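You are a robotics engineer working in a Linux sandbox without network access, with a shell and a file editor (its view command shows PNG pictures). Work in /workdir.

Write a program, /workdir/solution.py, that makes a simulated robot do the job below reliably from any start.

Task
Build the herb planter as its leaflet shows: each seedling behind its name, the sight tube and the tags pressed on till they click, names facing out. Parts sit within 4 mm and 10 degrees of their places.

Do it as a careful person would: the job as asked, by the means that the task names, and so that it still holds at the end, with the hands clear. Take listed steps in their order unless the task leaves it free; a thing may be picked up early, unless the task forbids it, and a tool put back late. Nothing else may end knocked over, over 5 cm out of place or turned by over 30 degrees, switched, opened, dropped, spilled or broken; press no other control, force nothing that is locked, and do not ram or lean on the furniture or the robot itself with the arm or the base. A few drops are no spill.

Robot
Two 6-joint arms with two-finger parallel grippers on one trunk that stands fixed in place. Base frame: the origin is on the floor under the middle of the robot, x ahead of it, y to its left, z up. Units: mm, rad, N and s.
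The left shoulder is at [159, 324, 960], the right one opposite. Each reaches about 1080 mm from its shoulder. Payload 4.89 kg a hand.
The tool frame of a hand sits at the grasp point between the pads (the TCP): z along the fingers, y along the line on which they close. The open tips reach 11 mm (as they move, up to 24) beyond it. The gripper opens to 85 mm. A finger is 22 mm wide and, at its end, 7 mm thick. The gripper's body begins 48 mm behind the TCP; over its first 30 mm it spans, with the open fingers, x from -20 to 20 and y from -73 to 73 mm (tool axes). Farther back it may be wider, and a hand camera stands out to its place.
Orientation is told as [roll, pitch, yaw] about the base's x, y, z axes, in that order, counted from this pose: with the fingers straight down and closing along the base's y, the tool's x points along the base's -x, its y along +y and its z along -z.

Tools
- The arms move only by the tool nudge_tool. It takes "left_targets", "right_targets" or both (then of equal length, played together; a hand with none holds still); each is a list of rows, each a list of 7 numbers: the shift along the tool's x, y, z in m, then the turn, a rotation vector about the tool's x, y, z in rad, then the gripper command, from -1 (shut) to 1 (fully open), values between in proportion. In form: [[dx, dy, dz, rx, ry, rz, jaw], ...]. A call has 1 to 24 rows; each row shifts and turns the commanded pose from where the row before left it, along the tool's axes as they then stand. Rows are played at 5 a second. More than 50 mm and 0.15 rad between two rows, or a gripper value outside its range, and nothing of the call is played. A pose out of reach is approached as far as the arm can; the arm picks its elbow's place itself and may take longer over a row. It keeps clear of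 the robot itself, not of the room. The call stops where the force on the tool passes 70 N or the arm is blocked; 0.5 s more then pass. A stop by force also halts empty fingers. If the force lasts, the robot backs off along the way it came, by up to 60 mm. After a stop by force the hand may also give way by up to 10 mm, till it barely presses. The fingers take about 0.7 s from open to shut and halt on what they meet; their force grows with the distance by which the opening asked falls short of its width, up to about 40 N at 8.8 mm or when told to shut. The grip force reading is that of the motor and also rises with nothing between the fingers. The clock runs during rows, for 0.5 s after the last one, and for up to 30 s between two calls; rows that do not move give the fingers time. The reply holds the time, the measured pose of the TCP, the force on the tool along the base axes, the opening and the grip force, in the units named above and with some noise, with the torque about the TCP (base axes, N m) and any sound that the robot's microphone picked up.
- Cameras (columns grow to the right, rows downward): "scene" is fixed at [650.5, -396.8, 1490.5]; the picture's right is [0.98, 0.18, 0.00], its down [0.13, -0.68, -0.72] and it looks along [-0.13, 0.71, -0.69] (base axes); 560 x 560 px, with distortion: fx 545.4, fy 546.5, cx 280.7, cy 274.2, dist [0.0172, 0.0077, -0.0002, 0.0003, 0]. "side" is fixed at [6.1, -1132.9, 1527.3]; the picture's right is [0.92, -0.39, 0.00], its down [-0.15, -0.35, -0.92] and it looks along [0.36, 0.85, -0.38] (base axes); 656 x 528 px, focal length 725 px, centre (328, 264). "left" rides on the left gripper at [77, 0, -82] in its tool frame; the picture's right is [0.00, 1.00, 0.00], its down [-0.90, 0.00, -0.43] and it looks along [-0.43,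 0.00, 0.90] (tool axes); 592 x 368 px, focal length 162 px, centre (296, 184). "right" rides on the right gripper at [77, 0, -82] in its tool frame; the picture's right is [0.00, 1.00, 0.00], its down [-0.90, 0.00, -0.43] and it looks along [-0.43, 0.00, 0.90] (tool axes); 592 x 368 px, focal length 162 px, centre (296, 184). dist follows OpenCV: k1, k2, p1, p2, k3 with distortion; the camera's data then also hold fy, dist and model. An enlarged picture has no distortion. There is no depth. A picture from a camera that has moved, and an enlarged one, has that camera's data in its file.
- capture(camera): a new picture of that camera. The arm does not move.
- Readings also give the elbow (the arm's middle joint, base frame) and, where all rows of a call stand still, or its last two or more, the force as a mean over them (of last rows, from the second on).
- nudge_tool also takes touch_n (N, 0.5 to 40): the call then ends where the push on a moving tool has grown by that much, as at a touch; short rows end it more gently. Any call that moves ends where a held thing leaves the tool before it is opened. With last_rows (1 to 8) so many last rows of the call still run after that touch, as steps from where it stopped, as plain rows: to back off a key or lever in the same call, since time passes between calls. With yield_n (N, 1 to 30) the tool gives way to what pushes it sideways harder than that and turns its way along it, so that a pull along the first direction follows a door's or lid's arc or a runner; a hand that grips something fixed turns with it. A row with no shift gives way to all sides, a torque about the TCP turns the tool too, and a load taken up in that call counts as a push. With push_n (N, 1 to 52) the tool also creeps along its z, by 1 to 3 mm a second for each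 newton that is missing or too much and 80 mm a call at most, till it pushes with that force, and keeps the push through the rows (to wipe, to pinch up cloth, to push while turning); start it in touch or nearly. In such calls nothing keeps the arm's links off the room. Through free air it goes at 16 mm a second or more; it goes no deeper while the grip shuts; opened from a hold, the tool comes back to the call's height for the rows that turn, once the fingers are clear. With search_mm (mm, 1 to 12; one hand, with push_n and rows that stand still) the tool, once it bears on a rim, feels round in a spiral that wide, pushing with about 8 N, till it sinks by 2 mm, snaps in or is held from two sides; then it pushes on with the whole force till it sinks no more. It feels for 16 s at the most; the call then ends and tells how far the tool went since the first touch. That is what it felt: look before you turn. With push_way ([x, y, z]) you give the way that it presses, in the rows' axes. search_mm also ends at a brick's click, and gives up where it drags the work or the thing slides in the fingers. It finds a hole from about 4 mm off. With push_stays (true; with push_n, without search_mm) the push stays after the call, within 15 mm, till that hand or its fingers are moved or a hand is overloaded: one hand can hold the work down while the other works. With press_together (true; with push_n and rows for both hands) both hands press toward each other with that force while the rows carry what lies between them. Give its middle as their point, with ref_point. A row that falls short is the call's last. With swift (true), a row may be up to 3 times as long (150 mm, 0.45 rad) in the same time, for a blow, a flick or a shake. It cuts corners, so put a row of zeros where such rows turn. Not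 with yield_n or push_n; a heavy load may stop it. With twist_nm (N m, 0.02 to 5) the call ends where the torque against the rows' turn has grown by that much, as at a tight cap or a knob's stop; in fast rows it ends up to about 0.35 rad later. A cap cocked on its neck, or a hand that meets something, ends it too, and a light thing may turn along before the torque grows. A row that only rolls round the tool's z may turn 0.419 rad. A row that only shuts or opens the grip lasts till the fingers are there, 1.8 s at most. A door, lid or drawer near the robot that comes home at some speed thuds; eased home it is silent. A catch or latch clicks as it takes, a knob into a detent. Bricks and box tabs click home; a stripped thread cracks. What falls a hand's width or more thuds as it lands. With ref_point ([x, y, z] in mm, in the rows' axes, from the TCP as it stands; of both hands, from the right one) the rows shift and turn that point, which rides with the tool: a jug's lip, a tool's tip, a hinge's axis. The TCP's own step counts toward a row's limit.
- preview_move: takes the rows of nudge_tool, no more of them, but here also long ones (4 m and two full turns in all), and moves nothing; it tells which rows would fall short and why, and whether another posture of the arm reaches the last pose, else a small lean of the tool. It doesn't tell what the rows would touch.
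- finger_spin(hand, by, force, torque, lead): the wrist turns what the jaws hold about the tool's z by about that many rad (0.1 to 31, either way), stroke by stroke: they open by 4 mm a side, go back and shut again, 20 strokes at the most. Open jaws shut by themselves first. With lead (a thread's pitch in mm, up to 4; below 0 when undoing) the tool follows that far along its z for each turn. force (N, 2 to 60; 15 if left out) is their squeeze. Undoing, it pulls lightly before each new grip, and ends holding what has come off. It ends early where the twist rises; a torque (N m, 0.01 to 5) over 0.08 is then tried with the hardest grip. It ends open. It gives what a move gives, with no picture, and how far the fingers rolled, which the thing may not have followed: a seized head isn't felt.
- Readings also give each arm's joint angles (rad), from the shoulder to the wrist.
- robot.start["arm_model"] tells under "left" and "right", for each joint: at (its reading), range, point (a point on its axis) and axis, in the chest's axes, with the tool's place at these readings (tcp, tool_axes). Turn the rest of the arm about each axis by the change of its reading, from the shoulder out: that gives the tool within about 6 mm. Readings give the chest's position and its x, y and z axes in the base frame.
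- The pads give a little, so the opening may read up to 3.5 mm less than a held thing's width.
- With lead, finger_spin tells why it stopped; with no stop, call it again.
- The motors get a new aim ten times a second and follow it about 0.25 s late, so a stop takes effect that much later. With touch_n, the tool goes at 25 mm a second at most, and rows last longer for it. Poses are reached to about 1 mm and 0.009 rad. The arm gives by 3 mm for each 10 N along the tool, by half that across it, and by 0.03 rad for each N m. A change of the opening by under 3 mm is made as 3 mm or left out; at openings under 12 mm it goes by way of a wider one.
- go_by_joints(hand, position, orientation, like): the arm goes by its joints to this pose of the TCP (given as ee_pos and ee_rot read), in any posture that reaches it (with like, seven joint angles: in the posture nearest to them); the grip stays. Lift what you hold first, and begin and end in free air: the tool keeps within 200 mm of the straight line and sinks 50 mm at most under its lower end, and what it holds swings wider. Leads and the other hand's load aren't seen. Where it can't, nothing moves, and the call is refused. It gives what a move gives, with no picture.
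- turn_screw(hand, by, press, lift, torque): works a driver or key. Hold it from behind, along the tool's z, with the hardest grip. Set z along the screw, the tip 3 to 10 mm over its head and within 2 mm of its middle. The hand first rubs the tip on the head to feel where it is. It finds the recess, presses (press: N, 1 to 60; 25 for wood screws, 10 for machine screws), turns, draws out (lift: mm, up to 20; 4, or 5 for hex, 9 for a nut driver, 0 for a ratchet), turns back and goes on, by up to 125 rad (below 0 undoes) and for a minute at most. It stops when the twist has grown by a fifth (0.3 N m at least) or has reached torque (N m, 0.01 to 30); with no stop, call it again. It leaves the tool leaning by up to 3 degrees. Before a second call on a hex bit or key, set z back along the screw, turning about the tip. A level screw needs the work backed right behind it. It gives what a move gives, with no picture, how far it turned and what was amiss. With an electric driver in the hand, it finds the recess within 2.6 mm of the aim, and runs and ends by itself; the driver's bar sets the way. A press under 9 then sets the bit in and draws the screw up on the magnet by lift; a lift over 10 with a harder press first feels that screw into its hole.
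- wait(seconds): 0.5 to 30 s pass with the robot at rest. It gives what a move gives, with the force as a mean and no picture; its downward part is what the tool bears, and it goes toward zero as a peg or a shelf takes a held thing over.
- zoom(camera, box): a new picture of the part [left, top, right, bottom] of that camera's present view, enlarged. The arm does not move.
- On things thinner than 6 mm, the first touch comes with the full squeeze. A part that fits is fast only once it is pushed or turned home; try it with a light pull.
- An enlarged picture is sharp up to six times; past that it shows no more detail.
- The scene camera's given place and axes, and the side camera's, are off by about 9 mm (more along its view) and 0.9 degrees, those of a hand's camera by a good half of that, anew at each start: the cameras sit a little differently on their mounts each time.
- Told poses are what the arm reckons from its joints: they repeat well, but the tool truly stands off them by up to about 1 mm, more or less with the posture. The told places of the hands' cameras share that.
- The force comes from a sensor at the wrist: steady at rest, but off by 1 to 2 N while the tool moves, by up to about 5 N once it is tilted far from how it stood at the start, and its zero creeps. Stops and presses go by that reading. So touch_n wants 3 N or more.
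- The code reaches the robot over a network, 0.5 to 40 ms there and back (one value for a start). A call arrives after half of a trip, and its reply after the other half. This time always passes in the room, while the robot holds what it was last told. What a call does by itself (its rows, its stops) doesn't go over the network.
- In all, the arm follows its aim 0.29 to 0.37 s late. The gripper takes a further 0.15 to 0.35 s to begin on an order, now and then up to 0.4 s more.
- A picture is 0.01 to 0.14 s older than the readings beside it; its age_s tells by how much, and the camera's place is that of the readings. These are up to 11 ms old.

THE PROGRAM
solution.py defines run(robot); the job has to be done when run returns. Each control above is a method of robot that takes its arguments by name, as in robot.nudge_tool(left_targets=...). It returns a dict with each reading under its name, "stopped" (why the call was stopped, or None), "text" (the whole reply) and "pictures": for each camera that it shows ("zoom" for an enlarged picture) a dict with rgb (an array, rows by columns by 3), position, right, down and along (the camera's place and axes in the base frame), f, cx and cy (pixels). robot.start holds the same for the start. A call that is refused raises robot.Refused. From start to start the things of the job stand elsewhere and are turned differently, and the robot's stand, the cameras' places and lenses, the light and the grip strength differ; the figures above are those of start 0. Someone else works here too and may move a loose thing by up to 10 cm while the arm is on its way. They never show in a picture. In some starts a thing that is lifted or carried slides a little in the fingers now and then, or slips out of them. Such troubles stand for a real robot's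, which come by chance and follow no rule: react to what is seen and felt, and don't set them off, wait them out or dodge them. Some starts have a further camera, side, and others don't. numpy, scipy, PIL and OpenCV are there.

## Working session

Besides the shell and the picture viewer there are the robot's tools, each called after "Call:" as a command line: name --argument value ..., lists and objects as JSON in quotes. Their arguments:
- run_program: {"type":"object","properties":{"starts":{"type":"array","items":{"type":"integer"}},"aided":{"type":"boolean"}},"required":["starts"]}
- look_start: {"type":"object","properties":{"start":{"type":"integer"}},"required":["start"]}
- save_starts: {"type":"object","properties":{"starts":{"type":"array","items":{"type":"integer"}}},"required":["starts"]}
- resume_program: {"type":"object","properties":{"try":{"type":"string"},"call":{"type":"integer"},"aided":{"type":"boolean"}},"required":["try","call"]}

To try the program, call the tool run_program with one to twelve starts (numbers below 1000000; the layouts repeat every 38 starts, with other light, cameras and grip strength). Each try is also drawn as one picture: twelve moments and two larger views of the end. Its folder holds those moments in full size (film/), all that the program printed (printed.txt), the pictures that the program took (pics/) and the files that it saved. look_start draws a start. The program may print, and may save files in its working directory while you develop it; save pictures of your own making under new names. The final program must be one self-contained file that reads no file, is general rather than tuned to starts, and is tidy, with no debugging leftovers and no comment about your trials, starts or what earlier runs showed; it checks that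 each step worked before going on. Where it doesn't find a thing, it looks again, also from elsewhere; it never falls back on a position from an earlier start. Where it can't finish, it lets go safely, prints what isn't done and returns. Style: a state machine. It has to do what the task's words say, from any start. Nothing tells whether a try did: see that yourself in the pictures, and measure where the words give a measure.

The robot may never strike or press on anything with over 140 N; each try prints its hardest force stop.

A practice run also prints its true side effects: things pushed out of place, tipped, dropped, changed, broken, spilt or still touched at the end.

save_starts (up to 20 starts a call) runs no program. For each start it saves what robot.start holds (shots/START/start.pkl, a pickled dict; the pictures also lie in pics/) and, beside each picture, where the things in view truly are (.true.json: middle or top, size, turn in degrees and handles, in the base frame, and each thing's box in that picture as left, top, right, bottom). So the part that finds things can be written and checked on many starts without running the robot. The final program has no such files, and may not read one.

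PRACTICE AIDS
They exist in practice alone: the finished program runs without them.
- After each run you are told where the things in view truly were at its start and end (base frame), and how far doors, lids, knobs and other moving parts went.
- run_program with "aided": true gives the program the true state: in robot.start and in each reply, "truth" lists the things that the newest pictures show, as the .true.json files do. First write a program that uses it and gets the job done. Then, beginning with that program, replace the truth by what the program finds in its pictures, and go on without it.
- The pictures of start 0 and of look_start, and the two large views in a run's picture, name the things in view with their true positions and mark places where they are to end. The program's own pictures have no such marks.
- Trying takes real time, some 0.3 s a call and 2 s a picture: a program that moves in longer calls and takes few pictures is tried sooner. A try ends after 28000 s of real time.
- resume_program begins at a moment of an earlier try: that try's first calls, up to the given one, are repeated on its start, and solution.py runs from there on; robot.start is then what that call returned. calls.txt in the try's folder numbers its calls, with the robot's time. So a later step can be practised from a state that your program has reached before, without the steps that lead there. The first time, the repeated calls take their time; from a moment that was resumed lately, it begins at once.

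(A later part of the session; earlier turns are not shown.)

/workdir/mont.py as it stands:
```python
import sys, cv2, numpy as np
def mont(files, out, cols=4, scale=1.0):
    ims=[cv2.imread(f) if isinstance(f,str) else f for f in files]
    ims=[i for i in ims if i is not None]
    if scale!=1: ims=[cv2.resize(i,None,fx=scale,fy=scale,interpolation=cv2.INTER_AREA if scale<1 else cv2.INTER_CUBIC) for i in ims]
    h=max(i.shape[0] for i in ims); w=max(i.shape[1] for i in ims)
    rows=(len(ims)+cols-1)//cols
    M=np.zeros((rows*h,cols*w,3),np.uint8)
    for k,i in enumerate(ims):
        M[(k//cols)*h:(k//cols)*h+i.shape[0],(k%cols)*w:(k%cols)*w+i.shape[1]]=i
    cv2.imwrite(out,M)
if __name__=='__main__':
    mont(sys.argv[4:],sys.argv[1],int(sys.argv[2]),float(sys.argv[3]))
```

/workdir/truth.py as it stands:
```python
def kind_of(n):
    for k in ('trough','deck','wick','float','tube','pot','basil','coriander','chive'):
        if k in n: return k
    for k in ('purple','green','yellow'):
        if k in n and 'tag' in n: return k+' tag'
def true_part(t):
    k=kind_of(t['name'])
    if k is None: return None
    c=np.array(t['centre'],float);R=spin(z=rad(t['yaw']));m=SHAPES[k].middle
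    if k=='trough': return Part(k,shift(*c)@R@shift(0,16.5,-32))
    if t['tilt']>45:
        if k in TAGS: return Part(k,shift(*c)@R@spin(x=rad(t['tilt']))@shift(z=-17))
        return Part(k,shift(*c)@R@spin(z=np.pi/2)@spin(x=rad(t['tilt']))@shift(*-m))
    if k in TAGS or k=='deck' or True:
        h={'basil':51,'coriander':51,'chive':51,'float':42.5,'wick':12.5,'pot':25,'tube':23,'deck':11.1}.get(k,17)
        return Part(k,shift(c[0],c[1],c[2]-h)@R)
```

```bash
cd /workdir && cat src/f_plan.py
```

```text
# ------------------------------------------------------------------ planning

class Step:
    """One part to fit: its seat in the trough's frame, and the step whose part takes it, if the trough doesn't."""

    def __init__(self, kind, seat, entry, guide=None, catch=3.0):
        self.kind, self.seat, self.guide = kind, shift(*seat), guide
        self.lead = entry - seat[2]     # how far over the seat its foot must be to come in from the side
        self.catch = catch              # if it stops higher than this over the seat, it has missed the way in
        self.clicks = kind in TAGS + ("tube",)
        self.entry = np.array([*seat[:2], entry])


def leaflet_steps():
    rod_top = FLOOR + 84.5
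    wicks = [Step("wick", (x, 0, FLOOR), 25, catch=10) for x in STATIONS]
    deck = Step("deck", (0, 0, DECK_FOOT), rod_top)
    pots = [Step("pot", (x, 0, POT_FOOT), DECK_TOP, deck, 10) for x in STATIONS]
    seedlings = [Step(herb, (x, 0, POT_FOOT + 4), POT_FOOT + 49.7, pot, 12) for herb, x, pot in zip(HERBS, STATIONS, pots)]
    tags = [Step(tag, (x, SHELF_PEGS, 10), 20.8, catch=7) for tag, x in zip(TAGS, STATIONS)]
    return [*wicks, Step("float", (GAUGE, 0, FLOOR), 14), deck, Step("tube", (GAUGE, 0, DECK_TOP), rod_top, deck, 7),
            *pots, *seedlings, *tags]


STEPS = leaflet_steps()


class Grip:
    """How the fingers take a kind of part."""

    def __init__(self, width, tips, turns=None, lean=26, lying_at=0, lying_width=None, length=None):
        self.width, self.tips = width, tips     # of the standing part; tips is their height on it
        self.turns = turns                      # of the closing line from the part's y; None for any
        self.lean = rad(lean)                   # the most that the hand may lean to fit the part
        self.lying_at = lying_at                # where along a lying part the tips go
        self.lying_width = lying_width or width
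        self.length = length                    # if a lying part can be taken by its ends


GRIPS = {
    "wick": Grip(21.8, 13, lying_at=18, length=24.9),
    "float": Grip(6.6, 62, lying_at=18, lying_width=26),
    "deck": Grip(61.8, 7, turns=(0, np.pi), lean=1),
    "tube": Grip(26.4, 14, lean=18, lying_at=27, length=45.8),
    "pot": Grip(51.8, 41.5, lean=32, lying_at=44, length=49.7),
    **{herb: Grip(35.6, 47.5, lying_at=38) for herb in HERBS},
    **{tag: Grip(49, 21, turns=(np.pi / 2, -np.pi / 2), lean=32, lying_at=22) for tag in TAGS},
}
BRIDGE = Grip(23, 4, turns=(np.pi / 2, -np.pi / 2))      # the deck between two holes, where its sides are out of reach
LEANS = rad([0, 8, -8, 16, -16, 23, -23, 30, -30, 37, -37, 45, -45, 55, -55])
TILTS = rad([0, 12, 22, 30, 38, 45, 52, 58, 64])
RISES = np.array([0.0, 10, 25, 45, 75])
HOVER = 75.0                # the hand looks at a part from this far over its grasp
AMPLE = 8.0                 # more room than this makes no pose better
LEAFLET_PLACES = (-44, -62, 0, 35)      # where along its lower edge the leaflet may be slid to


def first(results):
    return next(filter(None, results), None)


def standing_grasp(grip, turn, lean):
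    """The tool's pose in the frame of a standing part."""
    pivot = grip.tips + 8 * np.cos(lean) + 11 * abs(np.sin(lean))
    return shift(z=pivot) @ spin(z=turn) @ TOOL_DOWN @ spin(y=lean) @ shift(z=8 - tip_reach(grip.width))


def lying_grasp(part, pose, quarter, tilt, side):
    """The tool's pose in the frame of a lying part, and the width between the fingers.

    The hand leans back toward the part's top end, or so many quarter turns from there, with the camera on
    its upper side or, where side is -1, on its lower one."""
    grip, level = GRIPS[part.kind], apply(pose, part.shape.solid)[:, 2].min()
    width, along = (grip.length, grip.length / 2) if quarter % 2 else (grip.lying_width, grip.lying_at)
    corner = 11 * min(1, tilt / rad(25))
    spot = apply(pose, (0, 0, along))
    spot[2] = max(level + 1.3, spot[2] - 11) + (11 - corner) * np.sin(tilt)
    turned = spin(z=heading(side * np.cross(pose[:3, 0], UP)) + quarter * np.pi / 2) @ TOOL_DOWN @ spin(y=side * tilt)
    return inverse(pose) @ shift(*spot) @ turned @ shift(corner * side, 0, -tip_reach(width)), width


def raised(poses, heights):
    """Each pose at each height above itself, as an array of poses by heights."""
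    lifted = np.repeat(np.reshape(poses, (-1, 1, 4, 4)), len(heights), 1)
    lifted[..., 2, 3] += heights
    return lifted


class Move:
    """How one part is picked up and where it is put; a move that isn't final only sets it down better."""

    def __init__(self, part, grasp, width, lean, cost=0.0, rough=False):
        self.part, self.grasp, self.width, self.lean = part, grasp, width, lean
        self.cost = cost + 9 * lean
        self.rough = rough      # whether the part may turn in any way as the fingers shut
        self.merit, self.final, self.aims, self.misses = -np.inf, False, 0, 0
        self.opening = self.origin = self.goal = None

    def fits(self, width):
        """Whether the fingers may be holding the part at this width."""
        return 3 < width < self.opening - 1 if self.rough else abs(width - self.width) < 5


def fair_holds(part):
    """Lists of like moves whose pads lie flat on a part."""
    grip, holds = GRIPS[part.kind], []
    if part.pose[2, 2] > 0.4:
        holds += [[Move(part, standing_grasp(grip, turn, lean), grip.width, abs(lean)) for turn in turns]
                  for lean in (LEANS if grip.lean > 0.1 else LEANS[:1])
                  for turns in ([[turn] for turn in grip.turns] if grip.turns else [np.arange(24) * np.pi / 12])]
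    if part.kind == "deck":
        middle = shift(x=np.mean(STATIONS[1:]))
        holds += [[Move(part, middle @ standing_grasp(BRIDGE, turn, 0), BRIDGE.width, 0.0, 9)] for turn in BRIDGE.turns]
    elif not part.upright:
        holds += [[Move(part, *lying_grasp(part, part.pose, quarter, tilt, side), tilt / 4)]
                  for quarter in range(0, 4, 1 if grip.length else 2) for tilt in TILTS for side in (1, -1)]
    return holds


def rough_holds(part):
    """Moves that just pinch a part somewhere near its middle, one to a list."""
    holds = []
    for yaw, lean, aside, depth in itertools.product(np.arange(24) * np.pi / 12, LEANS[:7], (0, 6, -6, 10, -10), (7, 2, -3)):
        tool = shift(*part.middle) @ spin(z=yaw) @ TOOL_DOWN @ spin(y=lean)
        width = 3 * (np.abs(apply(inverse(tool), part.outline)[:, 1]).max() // 1.5) - 3
        if width < FULL_OPENING - 8:
            grasp = inverse(part.pose) @ tool @ shift(aside, 0, depth - tip_reach(width))
            holds.append([Move(part, grasp, width, abs(lean) / 2, (abs(aside) + width - depth) / 3, rough=True)])
    return holds


class Shove:
    """How the shut fingers slide the leaflet by way mm: from the tool pose start, beside its edge, to end."""

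    def __init__(self, way, start, end):
        self.way, self.start, self.end = way, start, end


class Planner:
    def __init__(self, room, parts):
        self.room, self.parts = room, parts
        self.roll = 0.0         # the wrist's roll at present
        self.shunned = []       # tool poses at which something went wrong
        self.graze = 0.0        # how far the hand may seem to reach into a part

    def supposing(self, gone=(), room=None):
        other = copy.copy(self)
        other.room, other.parts = room or self.room, [part for part in self.parts if part not in gone]
        return other

    # --- judging tool poses

    def part_gaps(self, points, reach, skip):
        """The distance of balls from the nearest part, up to 25 mm."""
        gaps = np.full(len(points), 25.0)
        for part in self.parts:
            near = np.abs(points - part.middle).max(1) - reach < part.shape.extent + 25
            if part is not skip and near.any():
                gaps[near] = np.minimum(gaps[near], part.gap(points[near], True) - reach[near] + self.graze)
        return gaps

    def gaps(self, points, radii, skip):
        """The least distance of each row of balls from the room and the parts."""
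        flat, reach = points.reshape(-1, 3), np.tile(radii, len(points))
        gaps = np.minimum(self.room.distance(flat) - reach, self.part_gaps(flat, reach, skip))
        gaps[flat[:, 2] - 1.2 * reach < self.room.level + 0.3] = -5
        return gaps.reshape(len(points), -1).min(1)

    def clearance(self, tools, opening, part=None, held=None, spare=0.11):
        """How much room the arm has at each tool pose; a part with a pose in the hand counts as carried."""
        joints = joints_for(tools, spare)
        result = np.full(len(joints), -99.0)
        good = np.isfinite(joints[:, 0])
        if good.any():
            balls = hand_balls(round(opening))
            if held is not None:
                skin = apply(held, part.shape.skin)
                balls = np.vstack([balls, np.c_[skin, np.zeros(len(skin))]])
            poses = np.reshape(tools, (-1, 4, 4))[good]
            points = balls[:, :3] @ poses[:, :3, :3].transpose(0, 2, 1) + poses[:, None, :3, 3]
            middles, radii = arm_balls(joints[good])
            own = np.linalg.norm(middles[:, 15:, :2] - ARM_BASE[:2], axis=2).min(1) - 215
            result[good] = np.min([self.gaps(points, balls[:, 3], part), self.gaps(middles, radii + 4, part), own], 0)
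        return result.reshape(np.shape(tools)[:-2])

    def room_to_land(self, tools, part, width, opening):
        """The clearance for coming straight down to each tool pose and working the fingers there."""
        result = self.clearance(tools, width, part)
        good = result > 0
        if good.any():
            above = self.clearance(raised(tools[good], RISES), opening, part).min(1)
            result[good] = np.minimum(result[good], above)
        return np.minimum(result, AMPLE)

    def blindness(self, tools, targets, part):
        """For each tool pose, the share of some points that other parts hide from the camera."""
        targets = np.broadcast_to(targets, (len(tools), *np.shape(targets)[-2:]))[:, :, None]
        eyes = (tools @ CAMERA_IN_TOOL)[:, None, None, :3, 3]
        rays = targets + np.linspace(0.05, 0.85, 28)[:, None] * (eyes - targets)
        flat = rays.reshape(-1, 3)
        return (self.part_gaps(flat, np.zeros(len(flat)), part).reshape(rays.shape[:3]).min(2) < 1.5).mean(1)

    def distrust(self, tools):
        """For each tool pose, how often something went wrong at one like it."""
        count = np.zeros(len(tools))
        for pose in self.shunned:
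            change = inverse(pose) @ tools
            count += (np.linalg.norm(change[:, :3, 3], axis=1) < 25) & (np.trace(change, axis1=1, axis2=2) > 3.9)
        return count

    def viewpoint(self, target, yaws, part=None, leans=(0.0, -0.3), distances=(85, 125)):
        """The tool pose, at one of some headings, from which the camera best sees a point; or None."""
        choices = np.array(list(itertools.product(yaws, leans, distances)))
        tools = np.array([shift(*target) @ spin(z=yaw) @ TOOL_DOWN @ spin(y=lean) @ shift(z=-distance)
                          for yaw, lean, distance in choices])
        room = self.clearance(tools, FULL_OPENING)
        merits = np.minimum(room, 15) - 20 * self.blindness(tools, target + circle(12, 0, count=5), part) \
            - 10 * self.distrust(tools) - np.abs(joints_for(tools)[:, 5] - self.roll) - np.linspace(0, 3, len(tools))
        return tools[np.where(room > 5, merits, -np.inf).argmax()] if room.max() > 5 else None

    # --- choosing moves

    def picks(self, part, holds):
        """For each list of like moves the one that picks the part up best; the best of them first."""
        marks = np.array([part.middle, part.pose[:3, 3] + 3 * UP])
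        for width in {hold[0].width for hold in holds}:
            moves = [move for hold in holds for move in hold if move.width == width]
            for spare, cost in ((22, 0.0), (13, 1.5), (7, 4.0)):
                tools = np.array([part.pose @ move.grasp for move in moves])
                opening = min(width + spare, FULL_OPENING)
                gaps = self.room_to_land(tools, part, width, opening)
                merits = np.minimum(gaps, 3 * gaps - 5) - cost - 0.5 * np.abs(joints_for(tools)[:, 5] - self.roll) - 8 * self.distrust(tools) \
                    - 3 * self.blindness(tools, marks, part) - 4 * self.blindness(shift(z=HOVER) @ tools, marks, part) \
                    - 30 * np.abs(tools[:, 2, 1])
                for move, gap, merit in zip(moves, gaps, merits):
                    if gap > 0.5 and merit - move.cost > move.merit:
                        move.merit, move.opening = merit - move.cost, opening
                moves = [move for move, gap in zip(moves, gaps) if -10 < gap < AMPLE]
                if not moves:
                    break
        best = [max(hold, key=lambda move: move.merit) for hold in holds]
        return sorted((move for move in best if move.opening), key=lambda move: -move.merit)

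    def landing(self, part, goals, grasps, width, step=None):
        """The merits of putting a part down at some goals with some grasps; at its seat, the camera's sight counts too."""
        tools = goals @ grasps
        room = self.room_to_land(tools, part, width, width + 6)
        merits = room - 0.8 * np.abs(joints_for(tools)[:, 5]) - 8 * self.distrust(tools)
        if step:
            marks = apply(np.reshape(goals, (-1, 4, 4))[0], [(0, 0, step.lead + rise) for rise in (2, 28, 45)])
            merits -= 7 * self.blindness(shift(z=step.lead + 28) @ tools, marks, part)
        return np.where(room > 0.3, merits, -np.inf)

    def seat_grasp(self, part, step, seat):
        """The grasp that suits a part's seat best; None if the hand can't get there."""
        grip = GRIPS[part.kind]
        turns, leans = np.array(list(itertools.product(grip.turns or np.arange(12) * np.pi / 6, LEANS[np.abs(LEANS) < grip.lean]))).T
        grasps = np.array([standing_grasp(grip, turn, lean) for turn, lean in zip(turns, leans)])
        merits = self.landing(part, seat, grasps, grip.width, step) - 9 * np.abs(leans)
        return grasps[merits.argmax()] if np.isfinite(merits.max()) else None

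    def free_spots(self, part):
        """Open places on the table, the roomiest first."""
        xs, ys = self.room.front + np.arange(80, 300, 15), self.room.left - np.arange(170, 560, 15)
        spots = np.array([(x, y, self.room.level + 10) for x in xs if x > 440 for y in ys])
        room = np.min([other.distance(spots) for other in self.parts if other is not part], 0)
        merits = np.minimum(room, 90) - 0.03 * np.linalg.norm(spots - part.middle, axis=1)
        kept = []
        for index in np.argsort(-merits):
            spot = spots[index, :2]
            if room[index] > part.shape.solid[:, :2].max() + 15 and all(np.hypot(*spot - s) > 60 for s in kept):
                kept.append(spot)
        return kept[:4]

    def staging(self, part, grasp):
        """Poses on free spots, and their merits, in which a part stands ready for a grasp, or with none lies ready."""
        if grasp is None:
            tip = min(part.shape.lying, key=lambda tip: abs(np.cos(tip) - part.pose[2, 2]))
            rest = part.shape.resting(0, 0, self.room.level, 0, tip)
            next_grasp, width = lying_grasp(part, rest, 0, rad(58), 1)
        else:
            rest, next_grasp, width = shift(z=self.room.level), grasp, GRIPS[part.kind].width
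        poses = np.array([shift(*spot) @ spin(z=turn) @ rest for spot in self.free_spots(part)
                          for turn in np.arange(12) * np.pi / 6]).reshape(-1, 4, 4)
        room = self.room_to_land(poses @ next_grasp, part, width, width + 13) if len(poses) else np.zeros(0)
        if grasp is not None and part.shape.round:
            room = np.repeat(room.reshape(-1, 12).max(1), 12)
        return poses[room > 1], room[room > 1] - AMPLE

    def best_of(self, picks, goals_for, step=None):
        """The pick that goes best with one of its goals, with that goal filled in; or None."""
        best, best_merit = None, -np.inf
        for move in picks:
            goals, merits = goals_for(move)
            if move.merit + AMPLE > best_merit + 1 and len(goals) and (goals[0] @ move.grasp)[2, 2] < -0.3:
                merits = move.merit + merits + self.landing(move.part, goals, move.grasp, move.width, step)
                if merits.max() > best_merit:
                    best, best_merit = move, merits.max()
                    move.goal, move.final = goals[merits.argmax()], step is not None
        return best

    def move(self, part, step=None, seat=None):
        """The move that brings a part to its seat or nearer to that, or with no seat to a free spot; or None."""
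        grip = GRIPS[part.kind]
        grasp = self.seat_grasp(part, step, seat) if step else standing_grasp(grip, (grip.turns or [0])[0], 0)
        picks = [] if grasp is None else self.picks(part, fair_holds(part))
        if not picks:
            return None

        def seats(move):
            turns = np.arange(12) * np.pi / 6 - heading(move.grasp[:3, 1]) if part.shape.round else [0]
            return np.array([seat @ spin(z=turn) for turn in turns]), 0.0

        move = self.best_of([pick for pick in picks if step and part.upright and pick.lean < grip.lean], seats, step)
        for next_grasp in [grasp] if part.upright or not part.shape.lying else [grasp, None]:
            if move is None:
                spots = self.staging(part, next_grasp)
                move = self.best_of(picks, lambda _: spots)
        return move

    def fish_out(self, part):
        """A move that gets a badly lying part to a free spot anyhow, with nothing else between the fingers; or None."""
        sink, daring = self.room.level - part.outline[:, 2].min(), copy.copy(self)
        goals = np.array([shift(*spot - part.middle[:2], sink) @ part.pose for spot in self.free_spots(part)])
        daring.graze = 1.0

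        def alone(move):
            span = grid(1, 0.1) * (10, move.width / 2, 0) + (0, 0, tip_reach(move.width) - 2)
            return self.part_gaps(apply(part.pose @ move.grasp, span), np.zeros(len(span)), part).min() > -1

        return self.best_of(filter(alone, daring.picks(part, rough_holds(part))), lambda _: (goals, 0.0))

    def put_away(self, move, held):
        """Where a held part can go: back to its place on the table, or to a free spot, at worst as it hangs; or None."""
        part, level = move.part, self.room.level
        spots = self.free_spots(part)
        choices = [[move.origin]] if Part(part.kind, move.origin).outline[:, 2].min() < level + 3 else []
        for pose in (move.origin, TOOL_DOWN @ held):
            posed = Part(part.kind, pose)
            rest = shift(*-posed.middle[:2], level - posed.outline[:, 2].min()) @ pose
            choices.append([shift(*spot) @ spin(z=turn) @ rest for spot in spots for turn in np.arange(12) * np.pi / 6])
        for goals in filter(None, choices):
            merits = self.landing(part, np.array(goals), inverse(held), move.width)
            if np.isfinite(merits.max()):
                return goals[merits.argmax()]
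        return None

    def make_room(self, part, loose, step=None, seat=None):
        """A move that takes away one of the loose parts that are in a part's way; or None."""
        places = np.array([part.middle, seat[:3, 3] if step else part.middle])
        others = [other for other in loose if other is not part]
        in_way = sorted(others, key=lambda other: other.gap(places).min())[:7]
        if not self.supposing(in_way).move(part, step, seat):
            return None
        for other in in_way[::-1]:
            rest = [p for p in in_way if p is not other]
            if self.supposing(rest).move(part, step, seat):
                in_way = rest
        return first(self.move(other) for other in in_way) or first(self.make_room(other, others) for other in in_way if step)

    def shove(self, place, loose=()):
        """How to slide the leaflet to a place along its lower edge, or a move that clears its way; or None."""
        way = (inverse(self.room.leaflet) @ self.room.leaflet_home @ shift(y=place))[1, 3]
        if abs(way) < 9:
            return None
        after, ahead = self.supposing(room=self.room.with_leaflet_slid(way)), np.sign(way) * self.room.leaflet[:3, 1]
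        in_way = [part for part in self.parts
                  if after.room.leaflet_gap(part.outline).min() < min(8, self.room.leaflet_gap(part.outline).min() - 1)]
        if in_way:
            return first(self.move(part) or self.make_room(part, loose) for part in in_way if part in loose)
        spot = apply(self.room.leaflet @ SHEET_SLOPE, (180, -np.sign(way) * 236, -20))
        choices = rad(list(itertools.product(range(-30, 31, 10), (30, 45, 60), (0, 90, 180, 270))))
        tools = np.array([shift(*spot) @ spin(z=yaw) @ TOOL_DOWN @ spin(y=-tilt) @ spin(z=roll) @ shift(z=-tip_reach(0))
                          for yaw, tilt, roll in choices])
        room = np.min([self.clearance(tools @ shift(z=-back), 0) for back in (0, 35, HOVER)]
                      + [after.clearance(shift(*abs(way) * ahead) @ tools @ shift(z=-back), 0) for back in (0, HOVER)], 0)
        if room.max() < 4:
            return None
        start, balls = tools[(room - 6 * np.abs(choices[:, 0]) - 8 * self.distrust(tools)).argmax()], hand_balls(0)
        slack = (self.room.leaflet_gap(apply(start, balls[:, :3])) - balls[:, 3]).min() + 2
        return Shove(way, start, shift(*(abs(way) + slack) * ahead) @ start)

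    def next_move(self, parts, loose, step, seat):
        """The best move for one of some parts; if need be one that makes room, or goes low beside the other kit."""
        for self.room.headroom in (78.0, 30.0):
            moves = [move for move in (self.move(part, step, seat) for part in parts) if move]
            move = max(moves, key=lambda move: move.merit + 20 * move.final, default=None) \
                or first(self.make_room(part, loose, step, seat) for part in parts)
            if move:
                return move
        self.room.headroom = 78.0
        for place, part in itertools.product(LEAFLET_PLACES, parts):
            room = copy.copy(self.room)
            room.leaflet = room.leaflet_home @ shift(y=place)
            if self.supposing([other for other in loose if other is not part], room).move(part, step, seat):
                move = self.shove(place, loose)
                if move:
                    return move
        return first(self.fish_out(part) for part in parts)

    def route(self, start, goal, opening, part=None, held=None):
        """Tool poses, a row apart, that lead from one pose to another clear of everything; or None."""
        below = hand_balls(round(opening))[:, :3]
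        if held is not None:
            below = np.vstack([below, apply(held, part.shape.skin)])
        ends = np.vstack([joints_for(start, -0.1), joints_for(goal, 0.02)])
        room = self.clearance(np.array([start, goal]), opening, part, held, -0.1)
        if not np.isfinite(ends).all() or room[1] < -3:
            return None

        def ways():
            if np.linalg.norm((goal - start)[:2, 3]) < 30:
                yield arm_frames(swing_between(*ends))[0]
            for by_hub, height in ((False, 118), (False, 155), (True, 155), (True, 220), (False, 300)):
                tops = [shift(z=max(0, self.room.level + height - apply(end, below)[:, 2].min())) @ end
                        for end in (start, goal)]
                stops = list(joints_for(tops, 0.0))
                if by_hub:
                    hub = shift(self.room.front + 190, self.room.left - 330, self.room.level + height + 70)
                    middle = joints_for(hub @ TOOL_DOWN)[0]
                    stops[1:1] = [np.r_[middle[:5], stop[5]] for stop in stops]
                if np.isfinite(stops).all():
                    swings = [arm_frames(swing_between(a, b))[0] for a, b in zip(stops, stops[1:])]
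                    yield np.concatenate([line_between(start, tops[0], 30), *swings, line_between(tops[1], goal, 30)])

        needed = min(12, room.min() - 1)
        best = (min(needed, 0), None)
        for poses in ways():
            between = [line_between(a, b, 20)[0] for a, b in zip(poses, poses[1:])]
            gap = self.clearance(np.array([*poses, *between]), opening, part, held, -0.1).min()
            if gap >= needed:
                return list(poses)
            if gap > best[0]:
                best = (gap, list(poses))
        return best[1]
```

```bash
cd /workdir && cat src/c_vision.py
```

```text
# -------------------------------------------------------------------- seeing

def ramp(value, zero, one):
    return np.clip((value - zero) / (one - zero), 0, 1)


# How much a pixel looks like a colour, from log(R/G), log(B/G) and the log of its
# brightness, all taken relative to the table top.
COLOURS = {
    "teal": lambda r, b, l: ramp(r, -0.03, -0.12) * ramp(b, -0.42, -0.28) * ramp(b, 0.6, 0.4),
    "green": lambda r, b, l: ramp(r, -0.04, -0.16) * ramp(b, -0.2, -0.36),
    "wood": lambda r, b, l: ramp(b, -0.16, -0.28) * ramp(b, -0.72, -0.58) * ramp(r, 0.03, 0.1) * ramp(r, 0.55, 0.42)
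    * ramp(l, -1.7, -1.2),
    "yellow": lambda r, b, l: ramp(b + 0.8 * r, -0.33, -0.46) * ramp(r, -0.12, -0.02) * ramp(r, 0.5, 0.38) * ramp(l, -2.3, -1.8),
    "purple": lambda r, b, l: ramp(r, 0.13, 0.27) * ramp(b, 0.04, 0.18) * ramp(l, -2.4, -1.9),
    "clay": lambda r, b, l: ramp(r, 0.38, 0.58) * ramp(b, 0.05, -0.2),
    "red": lambda r, b, l: ramp(r, 0.35, 0.7) * ramp(b + 0.1 * r, -0.36, -0.22) * ramp(b, 0.25, 0.1),
    "dark": lambda r, b, l: ramp(l - np.maximum(ndimage.grey_closing(l, 61), 0), -0.7, -1.25) * ramp(r, -0.16, -0.02)
    * ramp(r, 0.55, 0.38),
    "pale": lambda r, b, l: ramp(np.abs(r - 0.04), 0.2, 0.12) * ramp(np.abs(b), 0.27, 0.17) * ramp(l, -1.2, -0.85),
    "print": lambda r, b, l: np.max([ramp(l - ndimage.grey_closing(l, 61), -0.25, -0.55), ramp(r, -0.03, -0.15),
                                     ramp(b, -0.2, -0.4)], 0),
}


def sample(image, pixels):
    """Bilinear samples of an image at an array of (column, row) places."""
    flat = pixels.reshape(-1, 2).astype(np.float32)
    padded = np.vstack([flat, np.zeros((-len(flat) % 512, 2), np.float32)]).reshape(-1, 512, 2)
    values = cv2.remap(image, padded, None, cv2.INTER_LINEAR, borderMode=cv2.BORDER_REPLICATE)
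    return values.reshape(-1, *image.shape[2:])[:len(flat)].reshape(pixels.shape[:-1] + image.shape[2:])


class Camera:
    """What is learnt about the hand camera: its place on the mount and its colour cast."""

    def __init__(self):
        self.mount = np.eye(4)
        self.white = np.ones(3)


class View:
    """One picture of the hand camera."""

    def __init__(self, picture, camera, opening):
        self.camera, self.opening = camera, opening
        self.rgb = cv2.GaussianBlur(picture["rgb"].astype(np.float32), (0, 0), 0.7)
        self.size = np.array(self.rgb.shape[1::-1])
        self.focus, self.centre = picture["f"], np.array([picture["cx"], picture["cy"]]) - 0.5
        self.told = shift(*picture["position"])
        axes = np.stack([picture["right"], picture["down"], picture["along"]], 1)
        self.told[:3, :3] = Rotation.from_matrix(axes).as_matrix()
        self.tool = self.told @ inverse(CAMERA_IN_TOOL)
        self.tints, self.fingers = {}, None

    def log(self):
        return np.log(cv2.GaussianBlur(self.rgb, (0, 0), 0.5) / self.camera.white + 0.04).astype(np.float32)

    @property
    def pose(self):
        return self.told @ self.camera.mount

    def project(self, points):
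        """The pixels of points and how many pixels a millimetre takes there."""
        local = apply(inverse(self.pose), points)
        scale = self.focus / np.maximum(local[..., 2], 5.0)
        return local[..., :2] * scale[..., None] + self.centre, scale

    def ground(self, pixels, level):
        """Where the rays of pixels meet a level."""
        pose = self.pose
        rays = np.c_[(pixels - self.centre) / self.focus, np.ones(len(pixels))] @ pose[:3, :3].T
        return pose[:3, 3] + rays * ((level - pose[2, 3]) / np.minimum(rays[:, 2:], -1e-3))

    def tint(self, colour):
        if colour not in self.tints:
            red, green, blue = self.log.transpose(2, 0, 1)
            self.tints[colour] = COLOURS[colour](red - green, blue - green, np.log(np.exp(self.log).mean(2)))
        return self.tints[colour]

    def cover(self, solids, grow=0.0):
        """A mask of convex solids, each given by its vertices, grown by some millimetres."""
        mask = np.zeros(self.rgb.shape[:2], np.uint8)
        for vertices in solids:
            pixels, scale = self.project(vertices)
            if scale.min() < self.focus / 6:
                hull = cv2.convexHull(np.round(np.clip(pixels, -9000, 9000)).astype(np.int32))
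                cv2.fillConvexPoly(mask, hull, 1)
                if grow:
                    cv2.polylines(mask, [hull], True, 1, int(np.clip(2 * grow * scale.min(), 1, 60)))
        return mask

    def shows(self, pixels):
        """Which pixels lie in the picture, clear of the fingers."""
        if self.fingers is None:
            self.fingers = self.cover([apply(self.tool, solid) for solid in hand_solids(self.opening)], 1.0)
        inside = ((pixels > 3) & (pixels < self.size - 4)).all(-1)
        index = np.clip(np.round(pixels), 0, self.size - 1).astype(int)
        return inside & (self.fingers[index[..., 1], index[..., 0]] == 0)

    def sees(self, points, others):
        """Which points have none of some parts between them and the camera."""
        toward = self.pose[:3, 3] - points
        toward /= np.linalg.norm(toward, axis=1, keepdims=True)
        rays = (points[:, None] + np.arange(4, 170, 4.0)[:, None] * toward[:, None]).reshape(-1, 3)
        hit = np.zeros(len(rays), bool)
        for other in others:
            near = ((rays - other.middle) ** 2).sum(1) < (other.shape.extent + 2) ** 2
            if near.any():
                hit[near] |= other.gap(rays[near]) < 1.2
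        return ~hit.reshape(len(points), -1).any(1)


def trace(view, vertices, pose, spacing):
    """Points along the outline of a convex solid, in its own frame, and their outward normals in the picture."""
    pixels, scale = view.project(apply(pose, vertices))
    start = cv2.convexHull(pixels.astype(np.float32), returnPoints=False)[:, 0]
    end = np.roll(start, -1)
    sides = pixels[end] - pixels[start]
    lengths = np.maximum(np.linalg.norm(sides, axis=1), 1e-9)
    way = np.r_[0, np.cumsum(lengths)]
    marks = np.linspace(0, way[-1], int(np.clip(way[-1] / max(spacing * scale.mean(), 2), 16, 300)), endpoint=False)
    side = np.searchsorted(way, marks, "right") - 1
    share = ((marks - way[side]) / lengths[side])[:, None]
    normals = sides[side][:, ::-1] * (1, -1) / lengths[side][:, None]
    return vertices[start[side]] * (1 - share) + vertices[end[side]] * share, normals


def outlines(view, shape, pose, spacing, rims=False, others=()):
    """The visible edges of a shape, as a list of (points, normals, colour inside or None)."""
    edges = []
    eye = apply(inverse(pose), view.pose[:3, 3])
    sources = [(piece, piece.vertices) for piece in shape.pieces if piece.colour]
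    if rims:
        sources += [(None, rim) for rim in shape.rims if eye[2] > rim[0, 2] + 20]
    for piece, vertices in sources:
        points, normals = trace(view, vertices, pose, spacing)
        keep = np.ones(len(points), bool)
        pixels = view.project(apply(pose, points))[0]
        for other in shape.pieces:
            in_front = np.linalg.norm(other.vertices.mean(0) - eye) < np.linalg.norm(vertices.mean(0) - eye)
            if other is not piece and (other.colour == piece.colour or in_front if piece else other is FOLIAGE):
                hull = cv2.convexHull(view.project(apply(pose, other.vertices))[0].astype(np.float32))[:, 0]
                sides = np.roll(hull, -1, 0) - hull
                offsets = pixels[:, None] - hull
                depth = (sides[:, 0] * offsets[..., 1] - sides[:, 1] * offsets[..., 0])
                keep &= (depth / np.maximum(np.linalg.norm(sides, axis=1), 1e-9)).min(1) < -1.5
        screens = [*others, Part("trough", pose)] if shape is SHAPES["trough"] and not piece else others
        keep &= ((pixels > -60) & (pixels < view.size + 60)).all(1) | (not rims)
        if len(screens) and keep.any():
            keep[keep] = view.sees(apply(pose, points[keep]), screens)
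        if keep.any():
            colour = piece.colour if piece and piece.colour in COLOURS else None
            edges.append((points[keep], normals[keep], colour))
    return edges


def match(view, shape, pose, offsets, slack, others=()):
    """How well the shape's outline borders its colour when shifted by each offset; nan where it isn't in view."""
    total, seen, count = np.zeros(len(offsets)), np.zeros(len(offsets)), 0
    for points, normals, colour in outlines(view, shape, pose, max(3.0, shape.extent / 12), False, others):
        if colour:
            pixels, scale = view.project(apply(pose, points) + offsets[:, None])
            step = normals * np.maximum(slack * scale, 1.5)[..., None]
            inner = normals * np.maximum(min(slack, 2.2) * scale, 1.5)[..., None] if shape.extent < 100 else step
            visible = view.shows(pixels + step) & view.shows(pixels - inner)
            tint = view.tint(colour)
            total += ((sample(tint, pixels - inner) - sample(tint, pixels + step)) * visible).sum(1)
            seen += visible.sum(1)
            count += len(points)
    score = total / np.maximum(seen, 1)
    if shape.holes and not len(others):
        pixels = view.project(apply(pose, [(hole.x, hole.y, 5) for hole in shape.holes]) + offsets[:, None])[0]
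        score -= (sample(view.tint(shape.colour), pixels) * view.shows(pixels)).mean(1) / 2
    return np.where(seen > max(0.4 * count, 6), score, np.nan)


def edge_count(view, shape, pose, offsets, slack, spacing, others=()):
    """For each offset: how many points on the shape's edges lie on an edge in the picture, and how many are in view."""
    total, seen = np.zeros(len(offsets)), np.zeros(len(offsets))
    for points, normals, colour in outlines(view, shape, pose, spacing, True, others):
        pixels, scale = view.project(apply(pose, points) + offsets[:, None])
        step = normals * np.maximum(slack * scale, 1.2)[..., None]
        visible = view.shows(pixels + step) & view.shows(pixels - step)
        jump = sample(view.log, pixels + step) - sample(view.log, pixels - step)
        edge = ramp(np.linalg.norm(jump, axis=2), 0.08, shape.contrast)
        if colour:
            inside = sample(view.tint(colour), pixels - 2.5 * step)
            if colour == "dark":        # a glossy black may shine, but stays darker than the table
                inside = np.maximum(inside, ramp(jump.mean(2), 0.25, 0.5))
            edge *= 0.2 + 0.8 * inside
        total += (edge * visible).sum(1)
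        seen += visible.sum(1)
    return total, seen


def sharpness(view, shape, pose, offsets, slack, others=()):
    """Like match, but finer: the share of all of the shape's edges that lie on an edge in the picture."""
    total, seen = edge_count(view, shape, pose, offsets, slack, min(3.0, shape.extent / 15), others)
    return np.where(seen >= 12, total / np.maximum(seen, max(0.8 * seen.max(), 1)), np.nan)


def grid(radius, step):
    line = np.arange(-round(radius / step), round(radius / step) + 1) * step
    return np.array([(x, y, 0.0) for x in line for y in line])


def search(views, shape, poses, offsets, slack, others=()):
    """The best of some poses, each tried at all offsets, and its score: the mean of its best views."""
    best = (-1.0, poses[0])
    for pose in poses:
        scores = np.array([(match if slack > 1 else sharpness)(view, shape, pose, offsets, slack, others) for view in views])
        ranked = -np.sort(-scores, 0)[:3]
        count = np.isfinite(ranked).sum(0)
        doubt = np.where(count < min(2, len(views)), 0.15, 0.0)
        score = np.nansum(ranked, 0) / np.maximum(count, 1) - doubt
        index = score.argmax()
        if score[index] > best[0]:
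            best = (score[index], shift(*offsets[index]) @ pose)
    return best


def evidence(views, part, others=(), slack=0.8):
    """The share of a part's edges that the pictures show where its pose puts them."""
    return search(views, part.shape, [part.pose], np.zeros((1, 3)), slack, others)[0]


def confirm(views, part, others):
    """Whether a part is seen at its pose. Other things' edges can look like a wick's, so its colour counts too."""
    part.score, needed = evidence(views, part, others), part.shape.seen if part.upright else 0.45
    if part.score <= needed or part.kind != "wick":
        return part.score > needed
    points, shades = 0.7 * part.outline + 0.3 * part.middle, []
    for view in views:
        pixels = view.project(points)[0]
        shades += list(sample(view.tint("dark"), pixels)[view.shows(pixels) & view.sees(points, others)])
    return sum(shades) > 0.3 * len(shades)


def hidden(view, part, others):
    """Whether much of a part lies behind other parts or the fingers, or beyond the picture."""
    whole = sum(len(points) for points, _, _ in outlines(view, part.shape, part.pose, 1.5))
    clear = outlines(view, part.shape, part.pose, 1.5, False, [other for other in others if other is not part])
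    return sum(view.shows(view.project(apply(part.pose, points))[0]).sum() for points, _, _ in clear) < 0.4 * whole


def find_edges(view, part, reach, others):
    """Pairs each outline point with the clearest edge within reach mm across it."""
    found = []
    spacing, others = min(2.5, part.shape.extent / 25), [other for other in others if other is not part]
    for points, normals, colour in outlines(view, part.shape, part.pose, spacing, reach <= 1.5, others):
        pixels, scale = view.project(apply(part.pose, points))
        margin = normals * (0.6 * scale[:, None] + 1)
        keep = view.shows(pixels + margin) & view.shows(pixels - margin)
        if keep.sum() < 3 or (colour is None and reach > 1.5):
            continue
        points, normals, pixels, scale = points[keep], normals[keep], pixels[keep], scale[keep]
        half = int(np.clip(2 * reach * np.median(scale), 3, 90))
        steps = np.arange(-half - 6, half + 7) / 2
        line = pixels[:, None] + normals[:, None] * steps[:, None]
        profile = sample(view.rgb, line) / view.camera.white
        slope = np.linalg.norm(profile[:, 8:-4] - profile[:, 4:-8], axis=2)
        contrast = slope / (np.linalg.norm(profile[:, 8:-4] + profile[:, 4:-8], axis=2) / 2 + 0.15)
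        border = np.ones(slope.shape)
        if colour:
            tint = sample(view.tint(colour), line)
            border = np.clip(tint[:, :-12] - tint[:, 12:] if reach > 1.5 else 0.3 + tint[:, :-12], 0.02, 1)
        peak = np.zeros(slope.shape, bool)
        peak[:, 1:-1] = (slope[:, 1:-1] >= slope[:, :-2]) & (slope[:, 1:-1] > slope[:, 2:])
        merit = np.sqrt(contrast) * border * peak * view.shows(line[:, 6:-6]) * (1 - 0.3 * np.abs(steps[6:-6]) / steps[-7])
        rows, index = np.arange(len(points)), np.clip(merit.argmax(1), 1, slope.shape[1] - 2)
        before, top, after = (slope[rows, index + k] for k in (-1, 0, 1))
        fine = np.clip((before - after) / (2 * np.minimum(before - 2 * top + after, -1e-6)), -0.5, 0.5)
        targets = pixels + normals * (steps[6:-6][index] + fine / 2)[:, None]
        weights = ramp(contrast[rows, index], 0.025, 0.12) * ramp(border[rows, index], 0.05, 0.5) * (merit.max(1) > 0)
        found.append((points, normals, targets, weights, np.full(len(points), colour is not None)))
    return [np.concatenate(column) for column in zip(*found)]


def fit(views, parts, place, spread, reaches, others=()):
    """Fits outlines to edges. place(x) sets the poses from the unknowns x, whose likely sizes are spread.

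    Returns x and the share of the coloured outline that lies on an edge in the end."""
    spread = np.asarray(spread, float)
    x, share = np.zeros(len(spread)), 0.0
    place(x)
    for reach in reaches:
        pairs = [(view, part, find_edges(view, part, reach, others)) for view in views for part in parts]
        pairs = [pair for pair in pairs if pair[2]]
        if not pairs:
            return x, 0.0
        weights, coloured = (np.concatenate([edges[k] for _, _, edges in pairs]) for k in (3, 4))

        def errors(values):
            place(values)
            rows = []
            for view, part, (points, normals, targets, _, _) in pairs:
                pixels, scale = view.project(apply(part.pose, points))
                rows.append(((pixels - targets) * normals).sum(1) / scale)
            return np.concatenate(rows)

        error = errors(x)
        slopes = np.stack([(errors(x + 1e-3 * spread * e) - error) / 1e-3 for e in np.eye(len(x))], 1)
        change = np.zeros(len(x))
        for width in reach * np.array([1.0, 0.6, 0.4, 0.25, 0.25]):
            trust = 0.5 * weights / (1 + ((error + slopes @ change) / width) ** 2) ** 2
            weighted = slopes.T * trust
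            change = -np.linalg.solve(weighted @ slopes + np.eye(len(x)), weighted @ error + x / spread)
        x = x + change * spread
        share = float(((np.abs(errors(x)) < 0.7) & (weights > 0.3))[coloured].mean()) if coloured.any() else 0.0
    return x, share


def turn_about(part, pose, dx, dy, dz=0.0, yaw=0.0, roll=0.0, pitch=0.0):
    """A pose shifted along the base's axes and turned about them through the part's middle."""
    middle = apply(pose, part.shape.middle)
    return shift(*(middle + (dx, dy, dz))) @ spin(roll, pitch, yaw) @ shift(*-middle) @ pose


def refine(views, part, others=(), reaches=(3, 2, 1.2, 1.0), rise=0.01, tilt=1e-6):
    """Fits a resting part's place and heading, and its height and slant as far as it may rise and tilt."""
    start = part.pose

    def place(x):
        part.pose = turn_about(part, start, *x)

    fit(views, [part], place, (10, 10, rise, 0.3 if part.headed else 1e-6, tilt, tilt), reaches, others)


def calibrate(views, camera, parts, level):
    """Finds the camera's place on its mount and the table's height from views of the same parts."""
    starts = [part.pose for part in parts]

    def place(x):
        camera.mount = shift(*x[:3]) @ spin(*x[3:6])
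        for k, (part, start) in enumerate(zip(parts, starts)):
            dx, dy, yaw = x[7 + 3 * k:10 + 3 * k]
            part.pose = turn_about(part, start, dx, dy, x[6], yaw)

    spread = [6] * 3 + [0.015] * 3 + [3] + [20, 20, 0.1] * len(parts)
    x, share = fit(views, parts, place, spread, (20, 14, 9, 6, 4, 2.5, 1.5, 1.2, 1.0, 1.0), parts)
    return level + x[6], share


def track(views, part, others, radius=8, turn=10, rise=0.01):
    """Finds a part again close to where it is thought to be; tells whether it is there."""
    others = [other for other in others if other is not part]
    count = int(np.ceil(rad(turn) * part.shape.extent / 1.5)) if part.headed else 0
    poses = [turn_about(part, part.pose, 0, 0, 0, rad(turn) * k / max(count, 1)) for k in range(-count, count + 1)]
    found = Part(part.kind, search(views, part.shape, poses, grid(radius, 0.8), 0.8, others)[1])
    refine(views, found, others, (1.3, 1.0, 0.8), rise)
    there = confirm(views, found, others)
    part.pose, part.score = found.pose if there else part.pose, found.score
    return there


def plug_shows(view, seedling, others):
    """Whether the top of a seedling's plug is seen where its pose puts it, under its leaves."""
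    offsets = np.array([(x, y, z) for x in (-0.8, 0, 0.8) for y in (-0.8, 0, 0.8) for z in (-2, 0, 1.5)])
    others = [other for other in others if other is not seedling]
    total, seen = edge_count(view, seedling.shape, seedling.pose, offsets, 0.8, 1.0, others)
    seedling.score = (total / np.maximum(seen, 12)).max()
    return seedling.score > 0.5 and foliage([view], seedling).max() > 0.12


def in_hand(view, part, held, others):
    """Where a part sits in the fingers, as its pose in the tool's frame; None if that isn't seen.

    It was last known at held, and may have slid or swung between the pads since; the less, the likelier."""
    tool, found = view.tool, Part(part.kind, None)
    if part.kind == "wick":
        found.shape = part.shape.squeezed(held[1, :3], view.opening + 0.25)
    others = [other for other in others if other is not part]
    pivot = tool @ shift(z=tip_reach(view.opening) - 8)
    down = np.cross(tool[:3, 1], np.cross(-UP, tool[:3, 1]))
    slides = np.array([(side, across, depth) for side in (0, -0.7, 0.7) for across in np.arange(-2.4, 2.5, 0.8)
                       for depth in np.arange(-4.8, 15, 0.8)])
    offsets = slides @ [tool[:3, 1], np.cross(tool[:3, 1], down), down]
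    expected = max(edge_count(view, found.shape, tool @ held, np.zeros((1, 3)), 0.5, 1.5, others)[1][0], 25)

    def place(x):
        found.pose = shift(z=x[0]) @ pivot @ shift(x[1], x[2]) @ spin(*x[3:]) @ inverse(pivot) @ start

    for swings in ((0, 2, 4, 7, 10, 14, 19), range(22, 70, 4)):
        best, start = -np.inf, None
        for angle in {*swings, *(-swing for swing in swings)}:
            pose = pivot @ spin(y=rad(angle)) @ inverse(pivot) @ tool @ held
            total, seen = edge_count(view, found.shape, pose, offsets, 0.5, 1.5, others)
            change = np.linalg.norm(slides * (1, 2.5, 1), axis=1) + 0.7 * abs(angle)
            merits = total / np.maximum(seen, 0.9 * expected) - 0.045 * np.sqrt(change)
            if merits.max() > best:
                best, start = merits.max(), shift(*offsets[merits.argmax()]) @ pose
        fit([view], [found], place, (1.5, 0.25, 0.7, 0.002, 0.02, 0.002), (1.3, 1.0, 0.8), others)
        there, part.score = confirm([view], found, others), found.score
        if there and part.score > (0.7 if swings[0] else 0.53):
            return inverse(tool) @ found.pose
    return None


def lettering(view, tag, others):
    """Which face of a tag the camera sees, -1 or 1 along its y, and how much of it is white print (None if hidden)."""
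    face = np.sign(apply(inverse(tag.pose), view.pose[:3, 3])[1])
    x, z = np.meshgrid(np.arange(-18, 18, 0.3), np.arange(18, 30, 0.3))
    points = apply(tag.pose, np.stack([x, np.full(x.shape, 2.3 * face), z], -1))
    pixels = view.project(points)[0]
    weakest = (sample(view.rgb, pixels) / view.camera.white).min(-1).astype(np.float32) + 0.05
    ground = cv2.morphologyEx(weakest, cv2.MORPH_OPEN, np.ones((13, 13)))
    seen = view.shows(pixels) & view.sees(points.reshape(-1, 3), [p for p in others if p is not tag]).reshape(x.shape)
    return face, float((weakest / ground > 1.3)[seen].mean()) if seen.mean() > 0.5 else None
```

```bash
cd /workdir && python3 show.py 027_49 124 153 165 111 cols=2 scale=1.3; cat show.py
```

```text
# python3 show.py RUN i j k ... [cols=3] [scale=1] [raw]: pictures with the known parts drawn
import glob,pickle,sys
for f in sorted(glob.glob('src/[a-g]_*.py')): exec(open(f).read())
exec(open('truth.py').read())
from mont import mont
def load(d):
    return pickle.load(open(d+'/meta.pkl','rb'))
def view_of(d,M,i,cam=None):
    m=M[i]
    if cam is None: cam=Camera();cam.mount=m['mount'];cam.white=m['white']
    return View({**m['pic'],'rgb':cv2.imread(d+'/p%03d.png'%i)[...,::-1]},cam,m['width'])
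def parts_of(m):
    ps=[Part(k,T) for k,T in m['parts']]
    if m['held'] is not None and m['part'] is not None: ps[m['part']].pose=m['tool']@m['held']
    return ps
def draw(view,parts,text='',sp=1.5):
    im=np.ascontiguousarray(view.rgb[...,::-1].astype(np.uint8))
    for p in parts:
        if apply(inverse(view.pose),p.middle)[2]<20: continue
        for pts,n,c in outlines(view,p.shape,p.pose,sp,True,[q for q in parts if q is not p]):
            px=view.project(apply(p.pose,pts))[0]
            for u in px[view.shows(px)]: im[int(round(u[1])),int(round(u[0]))]=(255,0,255)
    cv2.putText(im,text,(4,16),0,.55,(255,255,0),1)
    return im
if __name__=='__main__':
    d=glob.glob('runs/'+sys.argv[1]+'*')[0] if not sys.argv[1].count('_') else 'runs/'+sys.argv[1].replace('_','_start');M=load(d);o=dict(a.split('=') for a in sys.argv[2:] if '=' in a)
    ims=[]
    for i in [int(a) for a in sys.argv[2:] if a.isdigit()]:
        ps=parts_of(M[i])
        if 'raw' in sys.argv: ps=[]
        ims.append(draw(view_of(d,M,i),ps,'%d %s'%(i,M[i]['state'])))
    mont(ims,'v/a.png',int(o.get('cols',3)),float(o.get('scale',1)))
```

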